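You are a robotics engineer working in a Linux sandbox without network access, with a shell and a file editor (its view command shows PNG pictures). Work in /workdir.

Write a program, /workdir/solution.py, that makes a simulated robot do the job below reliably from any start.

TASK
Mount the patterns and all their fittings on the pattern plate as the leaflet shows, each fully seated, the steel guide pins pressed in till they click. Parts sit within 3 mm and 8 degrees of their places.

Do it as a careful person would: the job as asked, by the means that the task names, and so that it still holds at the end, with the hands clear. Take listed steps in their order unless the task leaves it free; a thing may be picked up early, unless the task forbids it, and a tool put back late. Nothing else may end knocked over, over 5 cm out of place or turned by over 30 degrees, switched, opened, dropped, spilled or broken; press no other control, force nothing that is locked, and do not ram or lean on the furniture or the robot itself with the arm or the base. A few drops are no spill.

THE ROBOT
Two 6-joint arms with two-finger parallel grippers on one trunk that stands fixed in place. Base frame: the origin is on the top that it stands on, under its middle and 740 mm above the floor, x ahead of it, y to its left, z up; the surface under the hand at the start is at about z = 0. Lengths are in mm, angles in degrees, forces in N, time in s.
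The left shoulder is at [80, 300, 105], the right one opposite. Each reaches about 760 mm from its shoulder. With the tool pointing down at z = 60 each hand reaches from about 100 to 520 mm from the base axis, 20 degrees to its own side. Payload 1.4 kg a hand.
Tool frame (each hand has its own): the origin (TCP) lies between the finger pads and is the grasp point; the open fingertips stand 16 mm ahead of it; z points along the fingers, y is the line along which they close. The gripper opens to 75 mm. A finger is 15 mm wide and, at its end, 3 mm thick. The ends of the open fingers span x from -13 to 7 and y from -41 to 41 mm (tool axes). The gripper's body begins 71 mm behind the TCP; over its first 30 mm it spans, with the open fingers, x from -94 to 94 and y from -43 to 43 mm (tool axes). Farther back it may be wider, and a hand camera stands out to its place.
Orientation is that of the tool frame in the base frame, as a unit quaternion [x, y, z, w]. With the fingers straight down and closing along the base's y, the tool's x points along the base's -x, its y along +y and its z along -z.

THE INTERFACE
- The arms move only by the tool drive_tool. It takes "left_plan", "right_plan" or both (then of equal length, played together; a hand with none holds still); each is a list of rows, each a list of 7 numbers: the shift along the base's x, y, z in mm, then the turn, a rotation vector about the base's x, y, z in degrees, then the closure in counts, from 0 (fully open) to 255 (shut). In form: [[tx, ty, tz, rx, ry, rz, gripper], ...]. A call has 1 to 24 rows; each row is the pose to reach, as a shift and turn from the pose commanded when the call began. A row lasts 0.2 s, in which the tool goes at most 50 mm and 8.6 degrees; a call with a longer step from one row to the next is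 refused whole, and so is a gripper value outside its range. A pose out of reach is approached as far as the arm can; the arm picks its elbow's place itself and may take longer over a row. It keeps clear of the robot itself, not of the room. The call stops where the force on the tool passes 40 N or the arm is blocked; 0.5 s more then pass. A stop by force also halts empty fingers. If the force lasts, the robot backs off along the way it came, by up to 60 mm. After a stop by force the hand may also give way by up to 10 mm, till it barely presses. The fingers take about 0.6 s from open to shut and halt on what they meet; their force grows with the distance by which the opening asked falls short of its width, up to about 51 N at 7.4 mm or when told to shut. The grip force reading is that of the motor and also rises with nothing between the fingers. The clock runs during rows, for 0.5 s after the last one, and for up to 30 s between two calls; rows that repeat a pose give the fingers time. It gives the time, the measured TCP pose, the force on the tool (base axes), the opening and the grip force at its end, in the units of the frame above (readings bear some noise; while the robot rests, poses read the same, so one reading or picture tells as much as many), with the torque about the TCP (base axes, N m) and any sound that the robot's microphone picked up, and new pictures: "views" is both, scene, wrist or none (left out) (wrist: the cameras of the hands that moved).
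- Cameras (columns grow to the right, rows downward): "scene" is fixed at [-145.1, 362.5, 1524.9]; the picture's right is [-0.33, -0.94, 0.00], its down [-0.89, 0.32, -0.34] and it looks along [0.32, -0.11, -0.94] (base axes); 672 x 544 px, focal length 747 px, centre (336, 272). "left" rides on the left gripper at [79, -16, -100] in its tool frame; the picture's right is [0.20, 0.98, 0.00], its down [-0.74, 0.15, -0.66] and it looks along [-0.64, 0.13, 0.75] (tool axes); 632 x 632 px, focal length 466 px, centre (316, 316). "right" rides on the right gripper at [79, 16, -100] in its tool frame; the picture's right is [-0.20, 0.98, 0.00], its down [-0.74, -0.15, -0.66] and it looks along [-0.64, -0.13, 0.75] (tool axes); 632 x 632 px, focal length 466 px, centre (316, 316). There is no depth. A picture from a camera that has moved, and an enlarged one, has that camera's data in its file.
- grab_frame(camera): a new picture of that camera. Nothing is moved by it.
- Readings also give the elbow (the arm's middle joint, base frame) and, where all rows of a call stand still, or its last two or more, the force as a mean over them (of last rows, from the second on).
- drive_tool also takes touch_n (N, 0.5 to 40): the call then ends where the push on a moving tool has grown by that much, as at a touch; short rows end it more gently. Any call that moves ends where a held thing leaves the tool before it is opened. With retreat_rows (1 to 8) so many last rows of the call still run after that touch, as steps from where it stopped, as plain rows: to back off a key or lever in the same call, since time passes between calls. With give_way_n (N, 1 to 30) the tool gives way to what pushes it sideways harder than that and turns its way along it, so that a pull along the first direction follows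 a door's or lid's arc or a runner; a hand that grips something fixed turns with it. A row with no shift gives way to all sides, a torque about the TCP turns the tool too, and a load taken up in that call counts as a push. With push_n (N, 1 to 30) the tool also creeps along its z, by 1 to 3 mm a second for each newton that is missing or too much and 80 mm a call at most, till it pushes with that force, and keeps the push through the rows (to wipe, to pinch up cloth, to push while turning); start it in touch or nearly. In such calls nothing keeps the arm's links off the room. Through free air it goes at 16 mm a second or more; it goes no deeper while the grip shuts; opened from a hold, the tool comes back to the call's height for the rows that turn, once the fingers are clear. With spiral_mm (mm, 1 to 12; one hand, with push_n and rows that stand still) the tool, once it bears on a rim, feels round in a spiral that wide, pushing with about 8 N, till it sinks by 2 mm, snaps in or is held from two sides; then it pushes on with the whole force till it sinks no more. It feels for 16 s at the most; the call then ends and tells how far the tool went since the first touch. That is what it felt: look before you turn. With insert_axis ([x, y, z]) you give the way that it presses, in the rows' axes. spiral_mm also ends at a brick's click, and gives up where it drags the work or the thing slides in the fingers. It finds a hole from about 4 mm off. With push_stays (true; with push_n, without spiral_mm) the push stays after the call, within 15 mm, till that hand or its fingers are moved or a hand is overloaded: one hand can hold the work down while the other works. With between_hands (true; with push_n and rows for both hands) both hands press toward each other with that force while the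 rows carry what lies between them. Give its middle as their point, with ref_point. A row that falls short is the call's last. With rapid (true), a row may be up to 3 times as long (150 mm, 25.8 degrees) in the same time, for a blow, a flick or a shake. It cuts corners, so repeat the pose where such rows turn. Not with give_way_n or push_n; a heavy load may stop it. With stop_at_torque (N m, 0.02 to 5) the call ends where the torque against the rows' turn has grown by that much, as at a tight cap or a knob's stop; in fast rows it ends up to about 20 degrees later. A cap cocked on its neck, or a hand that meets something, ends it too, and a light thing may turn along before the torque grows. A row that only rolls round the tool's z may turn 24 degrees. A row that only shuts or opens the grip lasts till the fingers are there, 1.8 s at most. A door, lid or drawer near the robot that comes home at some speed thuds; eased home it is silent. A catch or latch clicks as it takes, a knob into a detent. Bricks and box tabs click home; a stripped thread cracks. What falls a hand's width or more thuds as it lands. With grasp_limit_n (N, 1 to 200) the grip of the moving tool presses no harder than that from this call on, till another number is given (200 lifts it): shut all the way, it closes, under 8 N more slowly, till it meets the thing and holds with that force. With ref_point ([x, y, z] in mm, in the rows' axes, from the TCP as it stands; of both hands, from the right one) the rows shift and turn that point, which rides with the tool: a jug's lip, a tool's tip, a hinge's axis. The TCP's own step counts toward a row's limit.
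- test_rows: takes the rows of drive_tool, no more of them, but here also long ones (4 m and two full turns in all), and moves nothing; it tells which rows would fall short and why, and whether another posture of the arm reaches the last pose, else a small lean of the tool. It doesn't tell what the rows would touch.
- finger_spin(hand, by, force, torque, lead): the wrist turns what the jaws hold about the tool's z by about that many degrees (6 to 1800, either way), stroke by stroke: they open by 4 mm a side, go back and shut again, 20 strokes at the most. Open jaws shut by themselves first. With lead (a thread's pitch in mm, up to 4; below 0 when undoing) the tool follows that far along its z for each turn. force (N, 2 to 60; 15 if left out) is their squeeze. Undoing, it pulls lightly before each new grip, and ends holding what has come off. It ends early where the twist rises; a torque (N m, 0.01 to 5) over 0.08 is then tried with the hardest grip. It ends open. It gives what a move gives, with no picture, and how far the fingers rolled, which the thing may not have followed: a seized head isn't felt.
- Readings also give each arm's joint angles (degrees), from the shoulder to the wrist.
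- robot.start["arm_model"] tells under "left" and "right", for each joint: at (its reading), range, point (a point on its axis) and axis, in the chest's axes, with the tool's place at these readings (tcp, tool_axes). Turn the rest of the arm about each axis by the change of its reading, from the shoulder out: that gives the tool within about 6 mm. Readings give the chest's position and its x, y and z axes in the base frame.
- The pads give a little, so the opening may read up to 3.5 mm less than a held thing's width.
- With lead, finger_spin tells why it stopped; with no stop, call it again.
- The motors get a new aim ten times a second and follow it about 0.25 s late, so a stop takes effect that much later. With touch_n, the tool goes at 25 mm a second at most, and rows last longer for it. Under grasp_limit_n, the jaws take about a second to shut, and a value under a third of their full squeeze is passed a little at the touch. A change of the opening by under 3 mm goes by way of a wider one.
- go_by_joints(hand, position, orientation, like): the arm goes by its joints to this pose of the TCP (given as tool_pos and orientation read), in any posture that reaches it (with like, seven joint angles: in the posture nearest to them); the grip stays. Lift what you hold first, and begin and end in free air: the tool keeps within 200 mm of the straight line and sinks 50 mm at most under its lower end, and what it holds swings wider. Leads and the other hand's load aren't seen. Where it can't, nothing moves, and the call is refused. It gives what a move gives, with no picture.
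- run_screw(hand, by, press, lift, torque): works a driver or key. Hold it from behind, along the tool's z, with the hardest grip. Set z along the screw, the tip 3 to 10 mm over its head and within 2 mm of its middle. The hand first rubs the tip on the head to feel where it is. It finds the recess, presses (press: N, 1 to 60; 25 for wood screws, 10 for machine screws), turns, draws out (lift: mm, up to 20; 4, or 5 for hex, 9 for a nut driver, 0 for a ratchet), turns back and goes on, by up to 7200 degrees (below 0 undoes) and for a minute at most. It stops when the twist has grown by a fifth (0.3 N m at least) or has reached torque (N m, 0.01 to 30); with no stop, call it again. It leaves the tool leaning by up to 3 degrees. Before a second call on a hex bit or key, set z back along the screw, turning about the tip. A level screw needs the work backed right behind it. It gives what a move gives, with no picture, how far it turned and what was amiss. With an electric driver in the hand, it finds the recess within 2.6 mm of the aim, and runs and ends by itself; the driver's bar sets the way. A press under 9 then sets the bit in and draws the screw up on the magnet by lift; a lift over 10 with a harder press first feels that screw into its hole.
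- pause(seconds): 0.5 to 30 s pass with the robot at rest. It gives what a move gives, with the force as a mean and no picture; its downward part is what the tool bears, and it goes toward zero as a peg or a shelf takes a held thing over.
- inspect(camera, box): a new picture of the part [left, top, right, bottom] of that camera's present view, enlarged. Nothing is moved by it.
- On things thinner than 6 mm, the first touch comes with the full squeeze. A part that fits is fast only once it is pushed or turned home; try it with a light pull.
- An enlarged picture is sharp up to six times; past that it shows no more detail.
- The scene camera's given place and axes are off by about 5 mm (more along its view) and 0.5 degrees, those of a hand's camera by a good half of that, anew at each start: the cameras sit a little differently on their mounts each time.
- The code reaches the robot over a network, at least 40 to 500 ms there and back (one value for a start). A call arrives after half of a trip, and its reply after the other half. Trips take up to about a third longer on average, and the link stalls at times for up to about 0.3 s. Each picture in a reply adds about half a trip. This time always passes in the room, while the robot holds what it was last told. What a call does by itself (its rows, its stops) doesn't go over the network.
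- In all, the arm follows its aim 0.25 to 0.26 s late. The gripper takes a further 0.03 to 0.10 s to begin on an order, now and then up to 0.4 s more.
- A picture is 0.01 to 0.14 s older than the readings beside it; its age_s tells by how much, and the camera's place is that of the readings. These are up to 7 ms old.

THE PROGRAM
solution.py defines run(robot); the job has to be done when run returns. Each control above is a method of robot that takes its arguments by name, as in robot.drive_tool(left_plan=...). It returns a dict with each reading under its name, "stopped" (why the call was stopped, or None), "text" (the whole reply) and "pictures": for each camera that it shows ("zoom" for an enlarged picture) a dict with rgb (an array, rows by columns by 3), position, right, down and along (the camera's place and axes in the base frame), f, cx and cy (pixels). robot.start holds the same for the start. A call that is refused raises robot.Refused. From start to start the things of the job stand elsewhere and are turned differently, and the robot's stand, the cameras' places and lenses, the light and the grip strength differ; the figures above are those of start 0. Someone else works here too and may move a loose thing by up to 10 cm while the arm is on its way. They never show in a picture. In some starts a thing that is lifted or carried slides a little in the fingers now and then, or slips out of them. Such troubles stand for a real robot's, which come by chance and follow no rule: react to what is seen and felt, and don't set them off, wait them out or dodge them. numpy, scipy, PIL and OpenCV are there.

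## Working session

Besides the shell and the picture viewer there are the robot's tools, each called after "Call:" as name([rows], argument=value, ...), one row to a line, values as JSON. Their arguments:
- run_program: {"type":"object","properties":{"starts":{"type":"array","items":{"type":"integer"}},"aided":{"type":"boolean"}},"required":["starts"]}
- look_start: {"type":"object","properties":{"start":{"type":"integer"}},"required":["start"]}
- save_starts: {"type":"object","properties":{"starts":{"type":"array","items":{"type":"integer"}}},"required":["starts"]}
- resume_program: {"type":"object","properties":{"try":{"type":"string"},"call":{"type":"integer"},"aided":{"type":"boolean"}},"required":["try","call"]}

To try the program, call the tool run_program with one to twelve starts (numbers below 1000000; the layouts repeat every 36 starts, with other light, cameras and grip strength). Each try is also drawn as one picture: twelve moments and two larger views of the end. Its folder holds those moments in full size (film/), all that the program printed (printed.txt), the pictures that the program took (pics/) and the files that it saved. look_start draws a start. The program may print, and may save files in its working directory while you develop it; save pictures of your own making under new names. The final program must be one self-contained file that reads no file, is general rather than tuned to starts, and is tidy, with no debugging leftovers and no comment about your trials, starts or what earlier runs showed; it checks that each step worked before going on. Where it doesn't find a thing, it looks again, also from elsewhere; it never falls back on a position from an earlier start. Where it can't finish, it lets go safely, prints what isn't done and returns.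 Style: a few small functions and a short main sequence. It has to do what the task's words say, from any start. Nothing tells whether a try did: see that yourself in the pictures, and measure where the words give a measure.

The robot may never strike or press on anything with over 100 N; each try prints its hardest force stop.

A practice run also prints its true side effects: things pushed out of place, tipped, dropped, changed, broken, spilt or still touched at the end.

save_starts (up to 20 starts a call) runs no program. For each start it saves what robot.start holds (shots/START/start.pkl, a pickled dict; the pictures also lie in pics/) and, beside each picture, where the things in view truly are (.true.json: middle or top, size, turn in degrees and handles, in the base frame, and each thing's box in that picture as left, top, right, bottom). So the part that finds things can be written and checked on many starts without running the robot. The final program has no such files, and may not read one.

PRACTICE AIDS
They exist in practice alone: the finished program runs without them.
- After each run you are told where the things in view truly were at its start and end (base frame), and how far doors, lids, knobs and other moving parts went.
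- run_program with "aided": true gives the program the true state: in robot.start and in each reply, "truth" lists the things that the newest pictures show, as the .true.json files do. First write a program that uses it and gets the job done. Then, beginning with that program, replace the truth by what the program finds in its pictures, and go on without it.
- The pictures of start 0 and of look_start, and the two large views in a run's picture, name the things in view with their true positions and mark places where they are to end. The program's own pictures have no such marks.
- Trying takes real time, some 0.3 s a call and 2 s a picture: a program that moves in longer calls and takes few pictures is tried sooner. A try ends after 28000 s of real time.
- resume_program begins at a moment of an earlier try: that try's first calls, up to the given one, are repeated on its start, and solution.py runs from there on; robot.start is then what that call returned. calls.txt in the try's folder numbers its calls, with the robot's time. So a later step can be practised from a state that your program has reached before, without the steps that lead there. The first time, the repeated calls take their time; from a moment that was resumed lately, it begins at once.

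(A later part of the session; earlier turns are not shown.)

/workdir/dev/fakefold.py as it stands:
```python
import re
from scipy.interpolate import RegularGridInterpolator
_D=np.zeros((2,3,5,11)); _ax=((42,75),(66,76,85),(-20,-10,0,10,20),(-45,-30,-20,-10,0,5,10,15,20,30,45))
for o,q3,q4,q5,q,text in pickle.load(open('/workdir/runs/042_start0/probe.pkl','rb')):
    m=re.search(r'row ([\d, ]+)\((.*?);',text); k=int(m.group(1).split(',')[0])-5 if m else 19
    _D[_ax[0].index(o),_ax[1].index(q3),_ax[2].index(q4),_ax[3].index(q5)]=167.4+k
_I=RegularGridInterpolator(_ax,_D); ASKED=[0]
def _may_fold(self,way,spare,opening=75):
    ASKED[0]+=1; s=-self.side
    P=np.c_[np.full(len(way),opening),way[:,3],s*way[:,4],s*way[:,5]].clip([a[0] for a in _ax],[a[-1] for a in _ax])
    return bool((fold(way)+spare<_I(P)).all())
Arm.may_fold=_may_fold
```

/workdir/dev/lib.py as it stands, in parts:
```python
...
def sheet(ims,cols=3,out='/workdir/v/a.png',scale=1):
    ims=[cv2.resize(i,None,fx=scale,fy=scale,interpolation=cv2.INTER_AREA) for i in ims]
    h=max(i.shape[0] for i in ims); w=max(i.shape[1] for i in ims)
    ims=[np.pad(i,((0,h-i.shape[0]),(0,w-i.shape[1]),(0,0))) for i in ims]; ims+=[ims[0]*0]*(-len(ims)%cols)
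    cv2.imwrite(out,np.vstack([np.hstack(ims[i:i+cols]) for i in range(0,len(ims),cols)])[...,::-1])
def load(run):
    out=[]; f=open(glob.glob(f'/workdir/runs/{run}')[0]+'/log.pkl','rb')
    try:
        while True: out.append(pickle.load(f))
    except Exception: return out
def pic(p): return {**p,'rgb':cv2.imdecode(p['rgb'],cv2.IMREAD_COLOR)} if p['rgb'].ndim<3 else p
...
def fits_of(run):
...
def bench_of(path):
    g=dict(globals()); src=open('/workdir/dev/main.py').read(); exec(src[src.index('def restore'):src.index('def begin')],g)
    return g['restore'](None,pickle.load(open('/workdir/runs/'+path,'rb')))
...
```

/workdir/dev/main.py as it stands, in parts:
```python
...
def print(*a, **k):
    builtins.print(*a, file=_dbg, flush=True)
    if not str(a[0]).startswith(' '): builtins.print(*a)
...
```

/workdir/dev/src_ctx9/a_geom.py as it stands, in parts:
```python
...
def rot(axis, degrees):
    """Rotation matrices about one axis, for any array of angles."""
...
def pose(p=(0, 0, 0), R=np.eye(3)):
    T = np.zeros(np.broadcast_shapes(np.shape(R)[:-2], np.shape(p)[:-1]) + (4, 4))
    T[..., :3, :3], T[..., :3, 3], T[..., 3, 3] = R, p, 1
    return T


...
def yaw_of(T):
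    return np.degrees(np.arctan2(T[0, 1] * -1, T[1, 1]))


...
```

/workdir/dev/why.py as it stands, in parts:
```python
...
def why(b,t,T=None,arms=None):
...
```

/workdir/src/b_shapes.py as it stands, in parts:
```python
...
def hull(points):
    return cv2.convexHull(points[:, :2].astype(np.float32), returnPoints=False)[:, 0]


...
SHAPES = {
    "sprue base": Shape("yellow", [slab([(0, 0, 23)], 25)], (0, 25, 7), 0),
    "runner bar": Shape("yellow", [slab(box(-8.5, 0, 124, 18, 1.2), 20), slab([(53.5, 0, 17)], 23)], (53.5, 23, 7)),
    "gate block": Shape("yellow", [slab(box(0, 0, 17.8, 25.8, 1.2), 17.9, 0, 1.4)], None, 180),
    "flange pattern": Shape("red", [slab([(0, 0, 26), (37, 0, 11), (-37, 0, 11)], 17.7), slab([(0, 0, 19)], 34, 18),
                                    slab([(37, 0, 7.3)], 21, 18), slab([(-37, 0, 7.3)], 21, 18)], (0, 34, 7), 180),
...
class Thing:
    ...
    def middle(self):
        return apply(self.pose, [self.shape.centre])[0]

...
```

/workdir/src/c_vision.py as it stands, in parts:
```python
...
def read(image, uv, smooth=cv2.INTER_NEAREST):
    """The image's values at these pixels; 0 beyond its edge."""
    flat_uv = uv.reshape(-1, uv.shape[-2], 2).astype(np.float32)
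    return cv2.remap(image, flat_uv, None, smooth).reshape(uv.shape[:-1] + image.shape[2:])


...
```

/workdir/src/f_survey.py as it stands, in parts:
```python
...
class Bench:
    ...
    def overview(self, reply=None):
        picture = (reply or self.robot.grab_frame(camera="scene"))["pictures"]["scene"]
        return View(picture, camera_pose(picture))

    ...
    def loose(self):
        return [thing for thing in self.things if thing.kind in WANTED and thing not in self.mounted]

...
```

View /workdir/v/a.png

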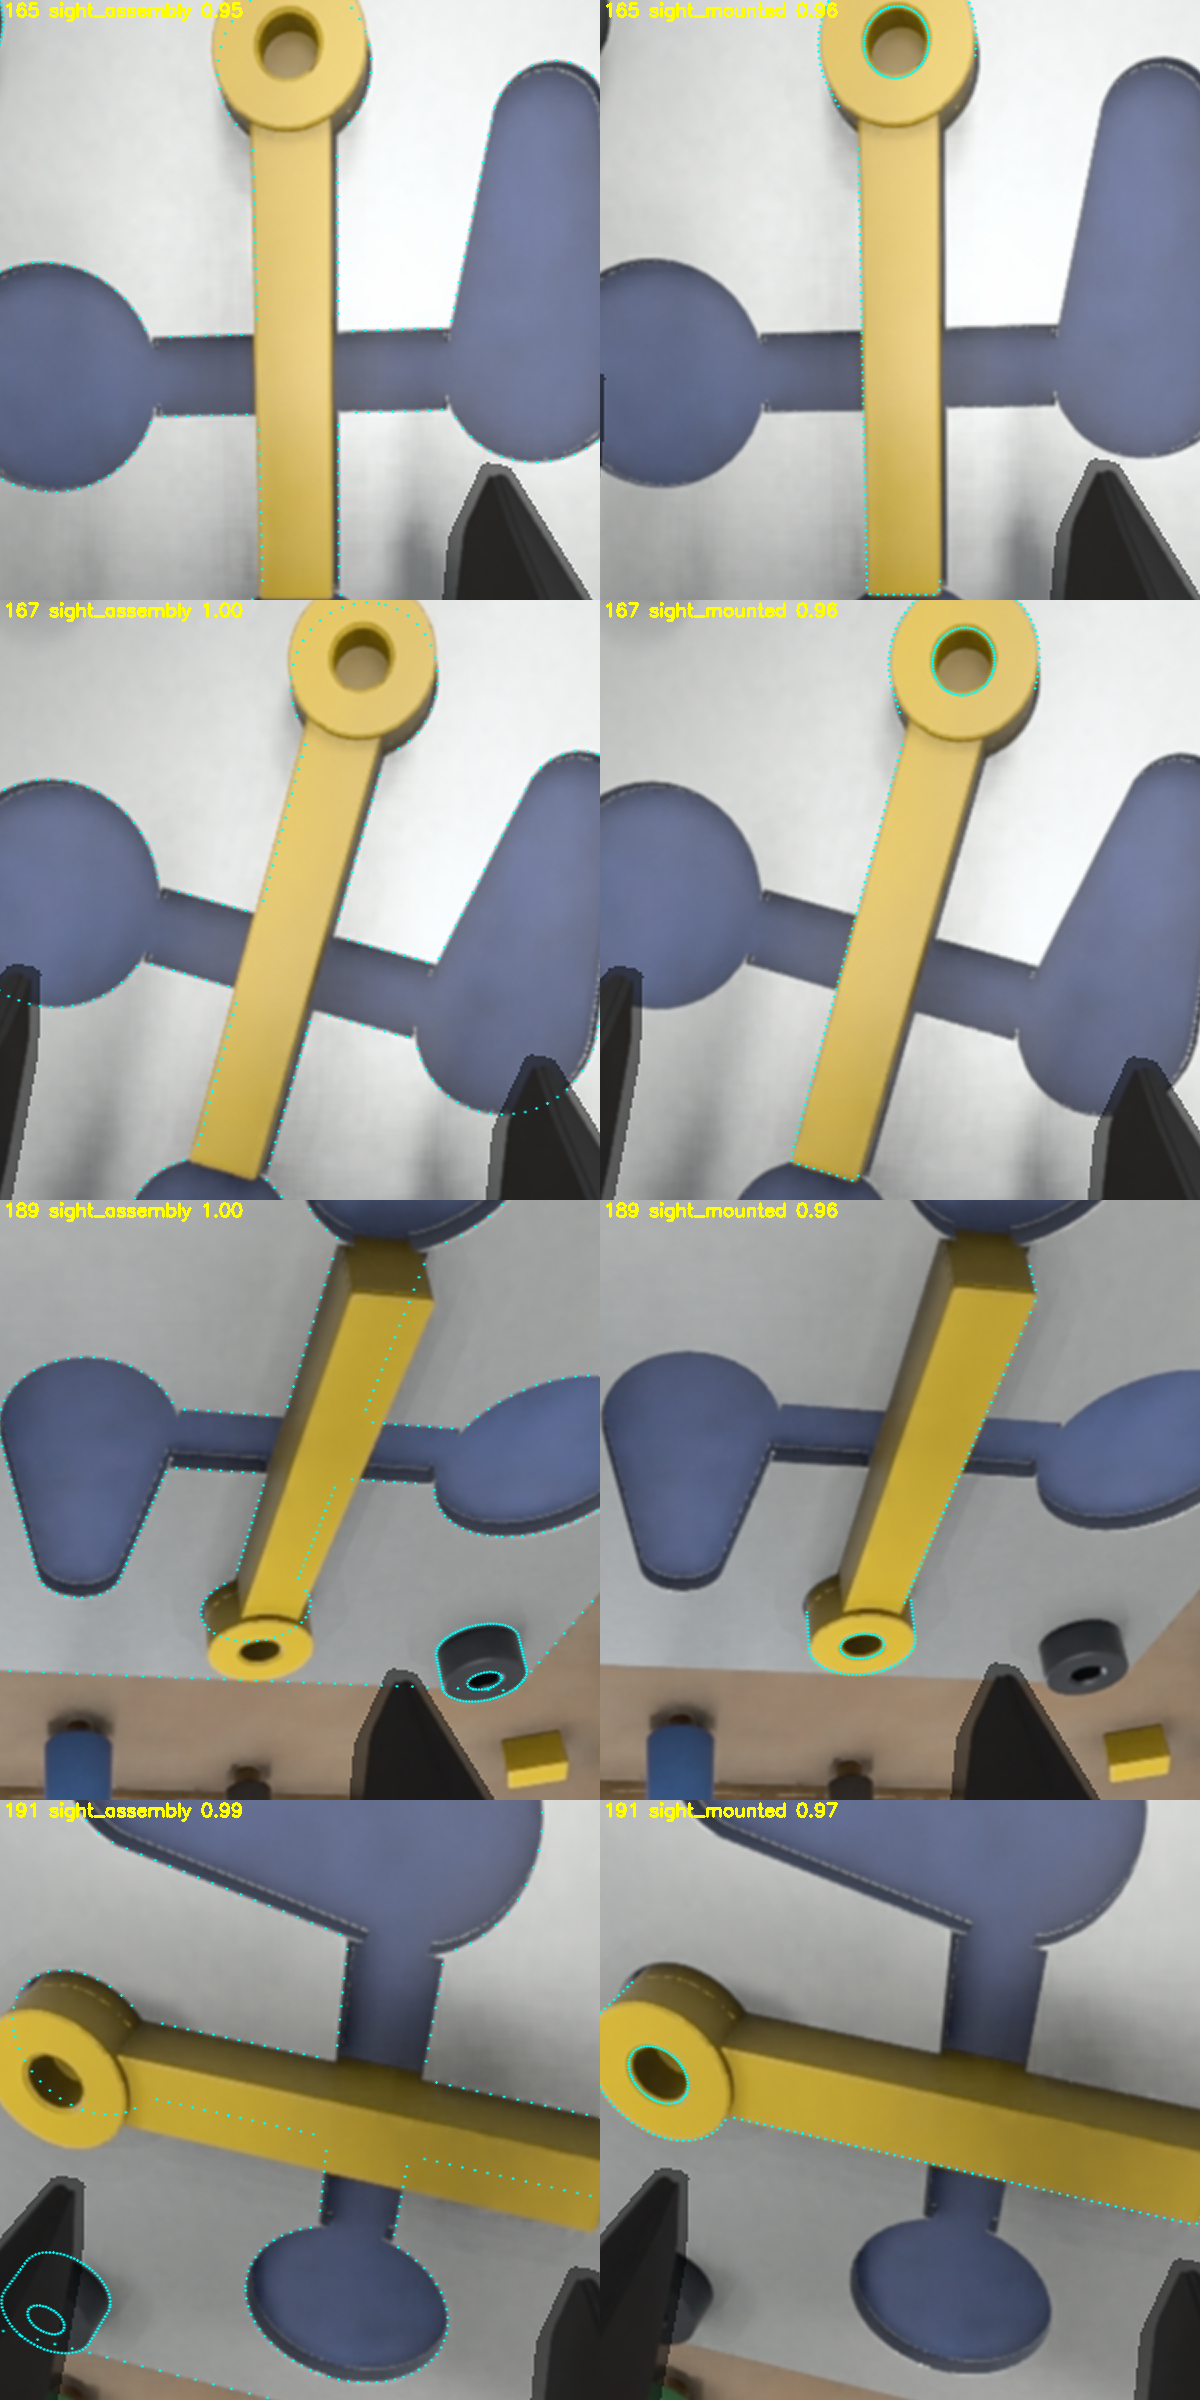

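```bash
cd /workdir; cat dev/run_drop.py; ls runs | awk -F_ '{print $1}' | uniq -c | tail -14 | tr '\n' ' '; for r in runs/041_* runs/039_* runs/032_*; do grep -H -A40 "FAILURE.*slipped" $r/dbg.txt | grep "FAILURE\|new \|FALLEN" | awk -v r=$(basename $r) '{sub(/^[^ ]*dbg.txt[-:]/,""); print r, $0}' | cut -c1-230; done
```

```text
_drive = Arm.drive
DROP = [False]
def drive(self, path):
    import sys
    if DROP[0] and self.held and sys._getframe(2).f_code.co_name == 'travel':
        DROP[0] = False
        k = max(1, int(len(path) * DRNG.uniform(0.15, 0.85)))
        held, self.held = self.held, None
        _drive(self, path[:k]); w = self.width
        self.opening = min(w + 12, 75); _drive(self, np.array([self.aim] * 2))
        print("TESTDROP", self.robot.n, held.kind, self.tool()[:3, 3].round())
        self.opening = 0; self.held = held
        return _drive(self, path[k:] if len(path) > k + 3 else np.array([self.aim] * 4))
    return _drive(self, path)
Arm.drive = drive
def run(robot):
    global DRNG
    b, k0 = begin(robot)
    DRNG = np.random.default_rng(int(abs(b.plate.pose[0, 3] * 7 + b.plate.pose[1, 3])))
    drops = {DRNG.integers(0, 4), DRNG.integers(4, 11), DRNG.integers(11, 19)} if not RESUME else set()
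    for again in range(2):
        for k, (kind, holder, goal) in enumerate(seats(b)):
            if not filled(b, kind, goal):
                if not any(a.held for a in b.arms): snapshot(b, k)
                DROP[0] = k in drops and not again
                fit_part(b, kind, holder, goal)
        finish(b)
        snapshot(b, 19)
        inspect_work(b)
        if not b.lacking() or again or len(b.lacking()) > 0 and b.robot.n > 1300: break
    finish(b)
    import time
    print("DONE", dict(b.lacking()), "cpu", round(time.process_time()))
PATIENCE = 2
      1 029       1 030       1 031       8 032       1 033       1 034       1 035       1 036       6 037       8 038       8 039       1 040       8 041       1 042 041_start13 FAILURE 114 runner bar it slipped out of the fingers
041_start13     new runner bar [443.4 666.   11.5] 0.9 1.0
041_start13 FAILURE 397 lever pattern it slipped out of the fingers
041_start13     new lever pattern [494.7 513.   15.5] 0.79 1.0
041_start13 FAILURE 964 guide pin it slipped out of the fingers
041_start13     new guide pin [189.  -14.6  32. ] 0.89 1.0
041_start17 FAILURE 383 bearing pattern it slipped out of the fingers
041_start17     new bearing pattern [535.5 328.4  25. ] 0.91 1.0
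041_start19 FAILURE 210 runner bar it slipped out of the fingers
041_start19     new runner bar [202.4 618.6  11.5] 0.79 1.0
041_start19 FAILURE 343 flange pattern it slipped out of the fingers
041_start19     new flange pattern [342.6 735.8  17. ] 0.89 1.0
039_start10 FAILURE 192 runner bar it slipped out of the fingers
039_start10     new runner bar [452.  705.9  11.5] 0.87 1.0
039_start10 FAILURE 424 lever pattern it slipped out of the fingers
039_start10     new lever pattern [531.3 531.4  15.5] 0.8 1.0
039_start10 FAILURE 726 core print it slipped out of the fingers
039_start10 FALLEN 753 [265.1 284.8  31.6] [('core ', [277.0, 318.0, 25.0], [-0.93, 0.13, 0.33], 0.0), ('core ', [277.0, 317.0, 24.0], [-0.92, 0.12, 0.38], 0.0), ('core ', [277.0, 318.0, 25.0], [-0.95, 0.11, 0.3], 0.0)]
039_start10 FALLEN 765 [265.7 310.6  37.7] [('core ', [275.0, 275.0, 31.0], [-1.0, -0.09, 0.0], 0.0), ('core ', [276.0, 274.0, 30.0], [-0.99, -0.15, 0.07], 0.0), ('core ', [276.0, 275.0, 30.0], [-0.99, -0.12, 0.06], 0.0)]
039_start14 FAILURE 300 sprue base it slipped out of the fingers
039_start14     new sprue base [390.4 143.   32.5] 0.84 1.0
039_start14 FAILURE 494 lever pattern it slipped out of the fingers
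039_start14     new lever pattern [502.2 180.9  15.5] 0.88 1.0
039_start14 FAILURE 1007 riser pin it slipped out of the fingers
039_start14 FALLEN 1030 [296.9 263.4  37. ] [('riser', [307.0, 258.0, 27.0], [-0.98, -0.01, -0.18], 0.0), ('riser', [307.0, 258.0, 27.0], [-0.99, -0.0, -0.15], 0.0), ('riser', [307.0, 258.0, 28.0], [-0.98, -0.01, -0.21], 0.0)]
039_start14 FAILURE 1099 riser pin it is nowhere to be seen
039_start14 FAILURE 1139 riser pin it is nowhere to be seen
039_start14 FAILURE 1177 riser pin it is nowhere to be seen
039_start15 FAILURE 287 flange pattern it slipped out of the fingers
039_start15     new flange pattern [332.  551.4  17. ] 0.79 1.0
039_start15 FAILURE 485 gate block it slipped out of the fingers
039_start15     new gate block [436.9 -23.2   9. ] 0.66 1.0
039_start15 FAILURE 733 core print it slipped out of the fingers
039_start15 FALLEN 777 [342.2  47.3  52.2] [('core ', [342.0, 55.0, 54.0], [-0.04, 0.14, 0.99], 0.75), ('core ', [342.0, 55.0, 54.0], [-0.04, 0.14, 0.99], 0.75), ('core ', [342.0, 55.0, 54.0], [-0.04, 0.14, 0.99], 0.71)]
039_start16 FAILURE 274 flange pattern it slipped out of the fingers
039_start16 FALLEN 295 [385.7 325.8  37.6] [('flang', [388.0, 343.0, 44.0], [0.31, -0.16, 0.94], 0.91), ('flang', [388.0, 343.0, 44.0], [0.31, -0.16, 0.94], 0.91), ('flang', [388.0, 343.0, 44.0], [0.31, -0.16, 0.94], 0.91)]
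039_start16 FAILURE 455 gate block it slipped out of the fingers
039_start16     new gate block [374.8 265.2  29. ] 0.85 1.0
039_start16 FAILURE 1036 core print it slipped out of the fingers
039_start16     new core print [115.8  96.3  15.5] 0.7 1.0
039_start16 FAILURE 1151 core print it is not where it was
039_start16 FALLEN 1172 [115.3  99.5  16.4] [('core ', [115.0, 98.0, 15.0], [-0.01, -0.01, -1.0], 0.62), ('core ', [115.0, 97.0, 15.0], [-0.03, 0.08, -1.0], 0.58), ('core ', [115.0, 99.0, 17.0], [-0.02, 0.14, -0.99], 0.38)]
039_start16 FAILURE 1178 core print no hand can take it
039_start20 FAILURE 331 flange pattern it slipped out of the fingers
039_start20     new flange pattern [315.4 267.6  37. ] 0.75 1.0
039_start20 FAILURE 608 gate block it slipped out of the fingers
039_start20     new gate block [405.   71.7   9. ] 0.65 1.0
039_start20 FAILURE 787 core print it slipped out of the fingers
039_start20 FALLEN 813 [430.  126.1  15.1] [('core ', [435.0, 125.0, 11.0], [-0.89, -0.46, -0.05], 0.93), ('core ', [435.0, 125.0, 11.0], [-0.89, -0.46, -0.04], 0.93), ('core ', [435.0, 125.0, 11.0], [-0.89, -0.46, -0.05], 0.92)]
039_start20 FAILURE 976 core print it slipped out of the fingers
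039_start20     new riser pin [ -12.1 -258.    31. ] 0.8 1.0
039_start20 FALLEN 1101 [639.5 -39.3  16.3] [('core ', [642.0, -32.0, 8.0], [1.0, 0.02, -0.04], 0.41), ('core ', [648.0, -32.0, 10.0], [-0.89, 0.45, -0.05], 0.33), ('core ', [641.0, -33.0, 11.0], [0.97, -0.24, -0.04], 0.31)]
039_start20 FAILURE 1104 core print no hand can take it
039_start21 FAILURE 273 runner bar it slipped out of the fingers
039_start21     new runner bar [568.5 344.4  11.5] 0.81 1.0
039_start21 FAILURE 718 gate block it slipped out of the fingers
039_start21 FALLEN 740 [ 372.1 -189.8   31.7] [('gate ', [369.0, -185.0, 29.0], [-0.84, -0.54, 0.07], 0.9), ('gate ', [368.0, -186.0, 29.0], [-0.89, -0.34, 0.29], 0.6), ('gate ', [368.0, -185.0, 29.0], [-0.91, -0.3, 0.29], 0.55)]
039_start21 FAILURE 740 gate block no hand can take it
039_start21 FALLEN 762 [ 371.8 -191.2   29.8] [('gate ', [368.0, -185.0, 29.0], [-0.83, -0.54, 0.12], 0.77), ('gate ', [373.0, -187.0, 23.0], [-0.89, 0.42, -0.18], 0.13), ('gate ', [372.0, -187.0, 23.0], [-0.9, 0.41, -0.17], 0.12)
039_start21 FAILURE 762 gate block no hand can take it
039_start21 FALLEN 782 [ 371.3 -188.4   35.4] [('gate ', [369.0, -185.0, 29.0], [-0.84, -0.54, 0.1], 0.81), ('gate ', [368.0, -185.0, 29.0], [-0.85, -0.49, 0.19], 0.71), ('gate ', [368.0, -185.0, 29.0], [-0.85, -0.5, 0.17], 0.67)]
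039_start21 FAILURE 782 gate block no hand can take it
039_start21 FALLEN 803 [ 372.1 -191.6   31.8] [('gate ', [368.0, -186.0, 29.0], [-0.86, -0.49, 0.16], 0.66), ('gate ', [368.0, -186.0, 28.0], [-0.87, -0.41, 0.28], 0.58), ('gate ', [373.0, -187.0, 23.0], [-0.94, 0.23, 0.25], 0.13)
039_start21 FAILURE 877 core print it slipped out of the fingers
039_start21     new core print [ 391.3 -208.4   24.5] 0.62 1.0
039_start23 FAILURE 185 sprue base it slipped out of the fingers
039_start23     new sprue base [300.5 -80.4  32.5] 0.85 1.0
039_start23 FAILURE 471 gate block it slipped out of the fingers
039_start23 FALLEN 516 [322.9 203.   30.2] [('gate ', [326.0, 201.0, 23.0], [-0.03, 0.88, -0.47], 0.72), ('gate ', [328.0, 201.0, 22.0], [-0.15, 0.49, 0.86], 0.63), ('gate ', [328.0, 201.0, 23.0], [-0.23, 0.68, 0.7], 0.46)]
039_start23 FAILURE 579 gate block no hand can take it
039_start23 FAILURE 693 core print it slipped out of the fingers
039_start23     new core print [378.8 153.1  31.2] 0.7 -0.1
039_start23 FAILURE 742 core print no hand can take it
039_start23     new core print [376.4 164.4  31.2] 0.67 -0.1
039_start23 FAILURE 758 core print no hand can take it
039_start23     new core print [384.  162.4  31.2] 0.92 -0.1
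039_start23 FAILURE 776 core print no hand can take it
039_start23     new core print [383.1 162.2  31.2] 0.94 -0.1
039_start9 FAILURE 155 runner bar it slipped out of the fingers
039_start9     new runner bar [397.6 265.7  31.5] 0.78 1.0
039_start9 FAILURE 323 bearing pattern it slipped out of the fingers
039_start9     new bearing pattern [367.2 398.5  25. ] 0.66 1.0
039_start9 FAILURE 810 sprue pin it slipped out of the fingers
039_start9     new sprue pin [286.7  94.9  32.2] 0.8 -0.0
032_start10 FAILURE 250 sprue base it slipped out of the fingers
032_start10 FAILURE 251 sprue base the arm was stopped short
032_start10     new sprue base [515.8 -68.2  12.5] 0.82 1.0
032_start3 FAILURE 276 bearing pattern it slipped out of the fingers
032_start3 FAILURE 362 bearing pattern it is nowhere to be seen
032_start3 FAILURE 415 bearing pattern it is nowhere to be seen
032_start3 FAILURE 470 bearing pattern it is nowhere to be seen
032_start3 FAILURE 525 bearing pattern it is nowhere to be seen
032_start3 FAILURE 578 bearing pattern it is nowhere to be seen
```

```bash
cd /workdir; cat > /tmp/a.py <<'E'
exec(open('/workdir/dev/lib.py').read())
import re
for f in sorted(glob.glob('/workdir/runs/0[234]*/dbg.txt')):
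    run=f.split('/')[-2]; txt=open(f).read()
    drops=[int(x) for x in re.findall(r'TESTDROP (\d+)',txt)]
    S=[(int(a),k) for a,k in re.findall(r'FAILURE (\d+) (\w+ \w+) it slipped',txt) if not any(0<=int(a)-d<4 for d in drops)]
    if not S or not os.path.exists(f[:-7]+'log.pkl'): continue
    L={n:(name,kw,r) for n,name,kw,r in load(run)}
    for n,k in S:
        if n not in L: continue
        name,kw,r=L[n]; side='left' if 'left_plan' in kw else 'right'
        g=n
        while g-1 in L and not (L[g][0]=='drive_tool' and side+'_plan' in L[g][1] and L[g][1][side+'_plan'][-1][6]<250): g-=1
        while L[g+1][0]!='drive_tool': g+=1
        p0=np.array(L[g+1][2][side+'_tool_pos']); p=np.array(r[side+'_tool_pos'])
        print(run,n,k,'calls after grip',n-g-1,'dt',round(r['clock']-L[g+1][2]['clock'],1),'moved',(p-p0).round(),str(r['stopped'])[:70],r.get('heard'))
E
python3 /tmp/a.py; grep -c "slid?" runs/041*/dbg.txt
```

```text
025_start0 618 gate block calls after grip 0 dt 0.0 moved [0. 0. 0.] None None
039_start20 976 core print calls after grip 4 dt 7.4 moved [ -7. 154.  74.] stopped in row 20 (left hand): the held thing left the tool; the comma None
041_start13 114 runner bar calls after grip 4 dt 4.7 moved [  44. -129.   66.] stopped in row 8 (left hand): the held thing left the tool; the comman None
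041_start13 397 lever pattern calls after grip 4 dt 3.8 moved [-5.  1. 39.] stopped in row 1 (left hand): the held thing left the tool; the comman None
041_start13 964 guide pin calls after grip 2 dt 2.4 moved [-1.  3. 51.] None None
041_start17 383 bearing pattern calls after grip 4 dt 4.7 moved [-5. -2. 40.] stopped in row 1 (left hand): the held thing left the tool; the comman None
041_start19 210 runner bar calls after grip 2 dt 2.2 moved [ 2.  0. 43.] None None
041_start19 343 flange pattern calls after grip 2 dt 2.2 moved [-0. -2. 20.] stopped in row 2 (left hand): the held thing left the tool; the comman None
runs/041_start11/dbg.txt:2
runs/041_start13/dbg.txt:2
runs/041_start17/dbg.txt:2
runs/041_start18/dbg.txt:2
runs/041_start19/dbg.txt:0
runs/041_start20/dbg.txt:0
runs/041_start22/dbg.txt:1
runs/041_start23/dbg.txt:1
```

```bash
cd /workdir; cat > dev/fallen.py <<'E'
exec(open('/workdir/dev/why.py').read()); exec(open('/workdir/dev/fakefold.py').read())
def state(run,n):
    """bench as of the last fit at or before call n"""
    snaps=sorted(int(f.split('_')[-1][:-4]) for f in glob.glob(f'/workdir/runs/{run}/snap_*.pkl'))
    b=bench_of(f'{run}/snap_{max(s for s in snaps if s<=n)}.pkl'); return b
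def top(b,t,r=90,s=4,extra=()):
    im=np.full((2*r*s,2*r*s,3),200,np.uint8)
    S=sorted([(x.kind,sol) for x in b.things for sol in x.solids],key=lambda e:e[1][:,2].max())
    for k,sol in S:
        P=((sol[hull(sol[:,:2]),:2]-t.middle[:2])*(1,-1)*s+r*s).astype(np.int32); z=sol[:,2].max()
        cv2.fillConvexPoly(im,P,(int(min(255,z*3)),90,int(max(0,255-z*4)))); cv2.polylines(im,[P],True,(0,0,0))
    for sol in t.solids: cv2.polylines(im,[((sol[hull(sol[:,:2]),:2]-t.middle[:2])*(1,-1)*s+r*s).astype(np.int32)],True,(255,255,0),2)
    return im
def with_thing(run,n,kind,middle,up,yaw=0):
    b=state(run,n); up=np.array(up,float); up/=norm(up)
    R=Rotation.align_vectors([up],[[0,0,1]])[0].as_matrix()@rot(Z,yaw)
    t=Thing(kind,pose(middle,R)@pose(-SHAPES[kind].centre))
    old=[x for x in b.loose() if x.kind==kind]; b.things.append(t); return b,t
E
grep -n "FALLEN 740\|FALLEN 516" runs/039_start2[13]/dbg.txt | cut -c1-100; cat > /tmp/a.py <<'E'
exec(open('/workdir/dev/fallen.py').read())
ims=[]
for run,ns in (('039_start16',range(462,475)),('039_start21',range(732,741)),('039_start23',range(506,517)),('039_start23',range(765,777)),('039_start14',range(1022,1031)),('039_start10',range(757,766))):
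    L=load(run); P=[(n,pic(p)) for n,_,_,r in L if n in ns for p in r['pictures'].values()]
    for n,p in P[-2:]:
        im=p['rgb'].copy(); cv2.putText(im,f'{run} {n}',(5,25),0,.9,(255,255,0),2); ims.append(im)
sheet(ims,4,scale=.6)
E
python3 /tmp/a.py
```

```text
runs/039_start21/dbg.txt:355:FALLEN 740 [ 372.1 -189.8   31.7] [('gate ', [369.0, -185.0, 29.0], [-0
runs/039_start23/dbg.txt:203:FALLEN 516 [322.9 203.   30.2] [('gate ', [326.0, 201.0, 23.0], [-0.03,
```

View /workdir/v/a.png

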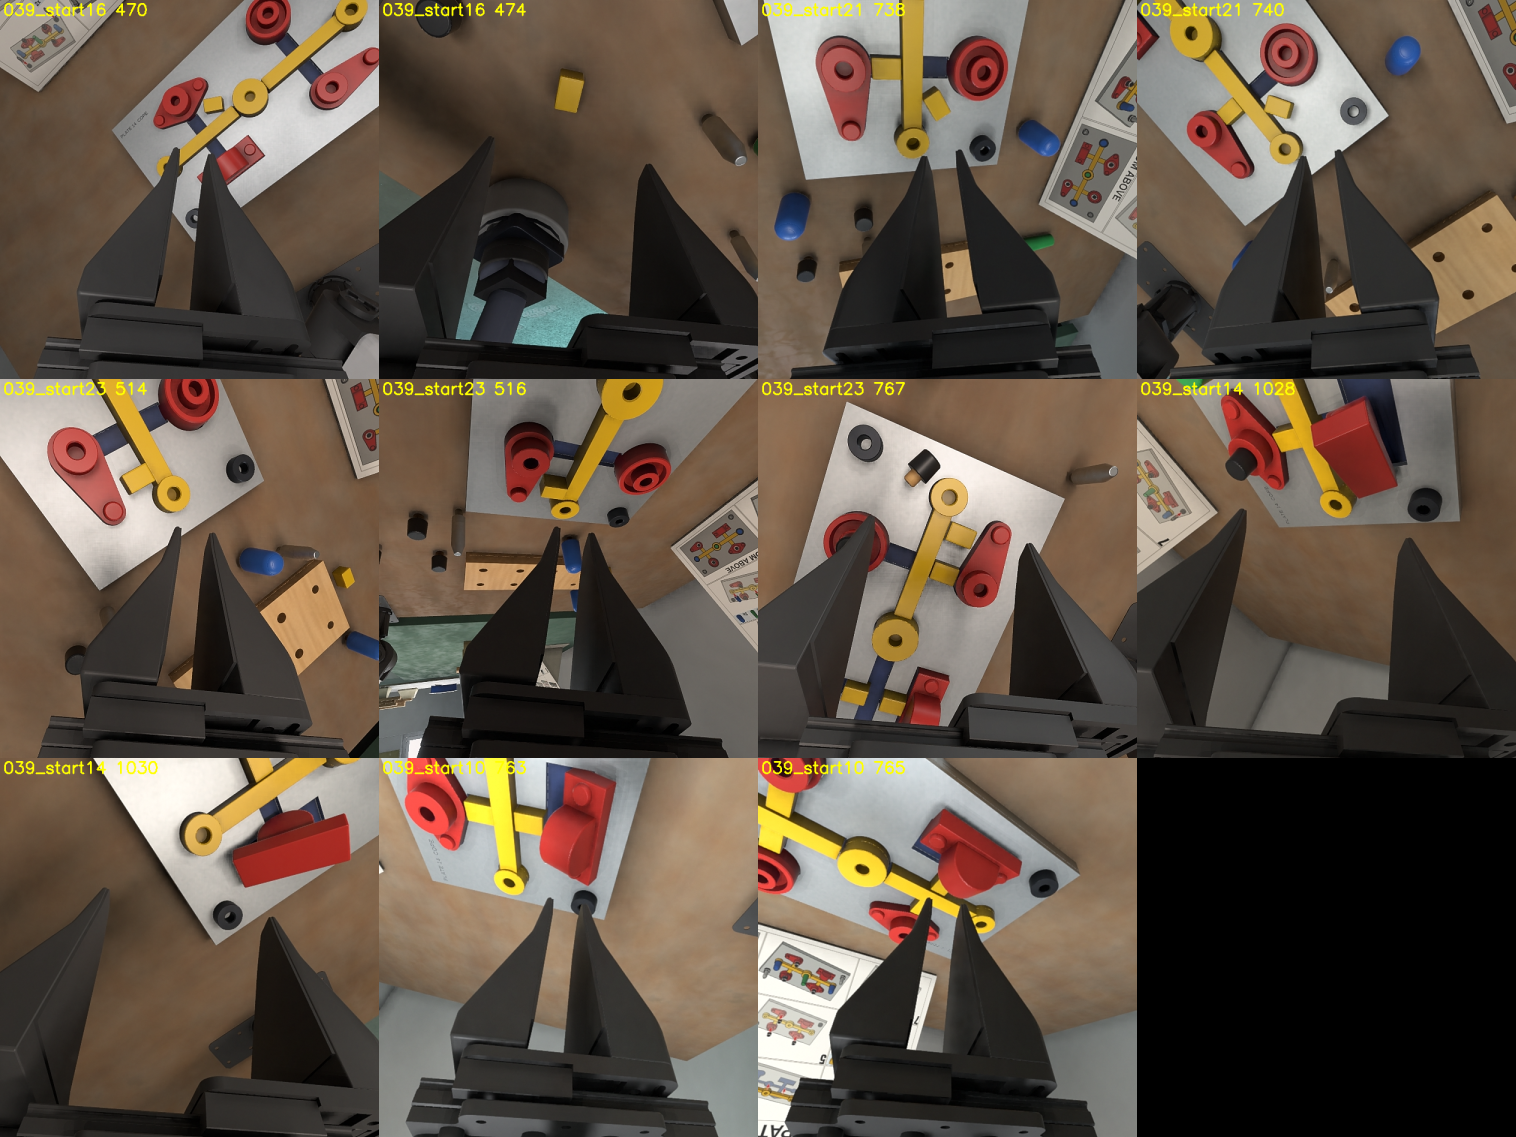

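```bash
cd /workdir; cat >> dev/fallen.py <<'E'
def last_things(run,n):
    b=state(run,n); best=None
    for d in fits_of(run):
        if d['n']>n+25: break
        if d['n']>=n-3 and len(d['others'])>15: best=best or d
    return b,best
def case(run,n,kind,near):
    snaps=sorted(int(f.split('_')[-1][:-4]) for f in glob.glob(f'/workdir/runs/{run}/snap_*.pkl'))
    for s in snaps:
        if s>=n:
            b=bench_of(f'{run}/snap_{s}.pkl')
            for t in b.loose():
                if t.kind==kind and norm(t.middle[:2]-near)<15: return b,t
    f=open(f'/workdir/runs/{run}/fits.pkl','rb'); b=state(run,n)
    while True:
        d=pickle.load(f)
        for k,T,fl in d['all']:
            t=Thing(k,T,fl)
            if d['n']>=n-12 and k==kind and norm(t.middle[:2]-near)<12: b.things.append(t); return b,t
E
cat > /tmp/a.py <<'E'
exec(open('/workdir/dev/fallen.py').read())
C=[case('039_start16',470,'gate block',(375,265)),with_thing('039_start21',740,'gate block',(369,-185,29),(0,0,1),33),with_thing('039_start23',516,'gate block',(326,201,29),(0,0,1),90),with_thing('039_start23',776,'core print',(383,162,31.2),(.7,.7,-.05)),
 with_thing('039_start16',1178,'core print',(115,98,15.5),(0,0,-1))]
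ims=[]
for b,t in C:
    print(t.kind,t.middle,yaw_of(t.pose).round()); why(b,t); ims.append(top(b,t,60,4))
sheet(ims,3)
E
python3 /tmp/a.py 2>&1 | grep -v "best leeway"
```

```text
gate block [374.84 265.19  28.95] 149.0
left all=2448 dir=2256 ik=2241 h0=1152 h15=1152 h45=1140 tips=0 rest=0 arm=0 fold=0
right all=2448 dir=2256 ik=444 h0=134 h15=118 h45=118 tips=0 rest=0 arm=0 fold=0
gate block [ 369. -185.   29.] 33.0
left all=2448 dir=2256 ik=767 h0=377 h15=349 h45=315 tips=0 rest=0 arm=0 fold=0
right all=2448 dir=2256 ik=2179 h0=1150 h15=1150 h45=1150 tips=3 rest=3 arm=3 fold=3
gate block [326. 201.  29.] 90.0
left all=2448 dir=2256 ik=2256 h0=1018 h15=1015 h45=1000 tips=51 rest=35 arm=35 fold=18
right all=2448 dir=2256 ik=743 h0=424 h15=402 h45=359 tips=7 rest=4 arm=4 fold=4
core print [383.  162.   31.2] 48.0
left all=5040 dir=735 ik=674 h0=317 h15=317 h45=317 tips=6 rest=4 arm=4 fold=4
right all=5040 dir=735 ik=137 h0=73 h15=71 h45=66 tips=0 rest=0 arm=0 fold=0
core print [115.   98.   15.5] -0.0
left all=5040 dir=420 ik=420 h0=189 h15=189 h45=186 tips=0 rest=0 arm=0 fold=0
right all=5040 dir=420 ik=255 h0=99 h15=99 h45=99 tips=0 rest=0 arm=0 fold=0
```

View /workdir/v/a.png

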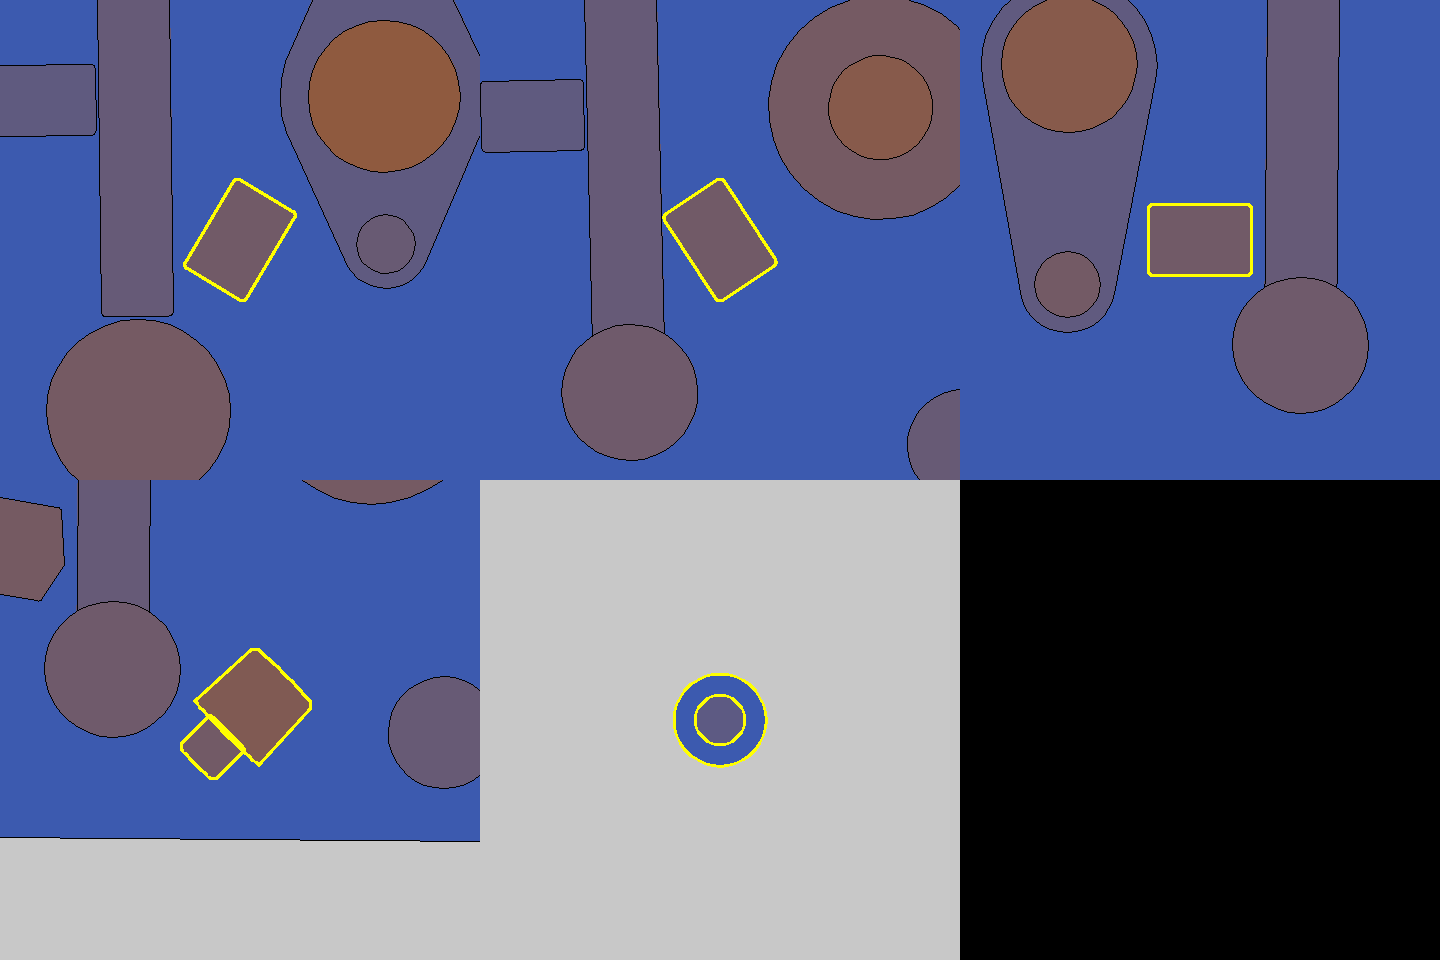

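```bash
cd /workdir; cp -r src dev/src_ctx10; cat dev/ed.py; sed -n '1,75p' src/a_geom.py; grep -n "grasps(\|\.grasp\b" src/*.py | cut -c1-170
```

```text
def sub(f,a,b):
    f='/workdir/src/'+f; s=open(f).read(); assert s.count(a)==1,(f,a,s.count(a)); open(f,'w').write(s.replace(a,b))
def cut(f,a,b,new):
    f='/workdir/src/'+f; s=open(f).read(); i=s.index(a); j=s.index(b,i+1) if b else len(s); open(f,'w').write(s[:i]+new+s[j:])
"""Mount the patterns and their fittings on the pattern plate, in the leaflet's order.

Lengths are in mm and angles in degrees. A pose is a 4 x 4 matrix; joints are
(yaw, shoulder, elbow, wrist pitch, wrist swing, roll).
"""
from collections import Counter
from contextlib import suppress
from dataclasses import dataclass, replace
from functools import cache, cached_property
from itertools import chain, islice, product

import cv2
import numpy as np
from numpy.linalg import inv, norm
from scipy.optimize import least_squares
from scipy.spatial import ConvexHull
from scipy.spatial.transform import Rotation

# ---------------------------------------------------------------- geometry

X, Y, Z = 0, 1, 2


def rot(axis, degrees):
    """Rotation matrices about one axis, for any array of angles."""
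    angle = np.radians(degrees)
    i, j = (axis + 1) % 3, (axis + 2) % 3
    R = np.zeros(np.shape(angle) + (3, 3))
    R[..., axis, axis] = 1
    R[..., i, i] = R[..., j, j] = np.cos(angle)
    R[..., j, i], R[..., i, j] = np.sin(angle), -np.sin(angle)
    return R


def pose(p=(0, 0, 0), R=np.eye(3)):
    T = np.zeros(np.broadcast_shapes(np.shape(R)[:-2], np.shape(p)[:-1]) + (4, 4))
    T[..., :3, :3], T[..., :3, 3], T[..., 3, 3] = R, p, 1
    return T


def flat(x, y, z=0, yaw=0):
    return pose((x, y, z), rot(Z, yaw))


def lifted(T, dz):
    return pose(np.multiply.outer(dz, (0, 0, 1))) @ T


def apply(T, points):
    return np.asarray(points, float) @ np.swapaxes(T[..., :3, :3], -1, -2) + T[..., None, :3, 3]


def twist(d):
    """The pose of a shift and a rotation vector."""
    d = np.asarray(d, float)
    turns = Rotation.from_rotvec(d[..., 3:].reshape(-1, 3), degrees=True).as_matrix()
    return pose(d[..., :3], turns.reshape(d.shape[:-1] + (3, 3)))


def untwist(T):
    return np.concatenate([T[..., :3, 3], Rotation.from_matrix(T[..., :3, :3]).as_rotvec(degrees=True)], -1)


def gap(A, B):
    """Shift and turn from pose A to pose B, in the axes they are given in."""
    return untwist(pose(B[..., :3, 3] - A[..., :3, 3], B[..., :3, :3] @ np.swapaxes(A[..., :3, :3], -1, -2)))


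def yaw_of(T):
    return np.degrees(np.arctan2(T[0, 1] * -1, T[1, 1]))


# -------------------------------------------------------------- kinematics

SHOULDER, UPPER_ARM, FOREARM, WRIST, HAND = (20, 0, 105), 264, (-60, 0, 245), 74, (44, 0, 166.3)
src/h_plan.py:43:def grasps(kind):
src/h_plan.py:83:    options = grasps(thing.kind)
src/h_plan.py:119:    options = grasps(thing.kind)
src/h_plan.py:130:    options = grasps(kind)
src/h_plan.py:152:        shallow = (-(goal @ grasps(thing.kind).holds)[:, Z, X] - 0.15).clip(0)
src/i_handle.py:23:    grasp = grasps(thing.kind).tools[move.grasp]
src/i_handle.py:26:    arm.opening = WIDE_OPEN if roomy else grasps(thing.kind).openings[move.grasp]
src/i_handle.py:42:    arm, options, low = move.arm, grasps(thing.kind), hover_height(thing)
src/i_handle.py:44:    arm.opening = options.openings[move.grasp]
src/i_handle.py:49:    arm.taken = arm.hold = inv(arm.tool()) @ T @ inv(options.holds[move.grasp])
src/i_handle.py:51:    print("    grip", arm.width, options.widths[move.grasp], gap(T, arm.tool()), arm.reply[arm.name + "_wrist_force"])  #DBG
src/i_handle.py:52:    if abs(arm.width - options.widths[move.grasp] + 1) > 3.5:
src/i_handle.py:53:        let_go(arm, options.openings[move.grasp], low)
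src/i_handle.py:246:    let_go(arm, grasps(thing.kind).widths[move.grasp] + SPARE, hover_height(thing))
src/j_main.py:84:    G = grasps(kind); print(f"  {kind} {thing.middle.round()} up {thing.pose[Z, Z]:.1f} {move.arm.name} c{move.cost:.1f} w{G.widths[move.grasp]} tilt {np
src/j_main.py:85:    arm, grasp = move.arm, grasps(kind).tools[move.grasp]
```

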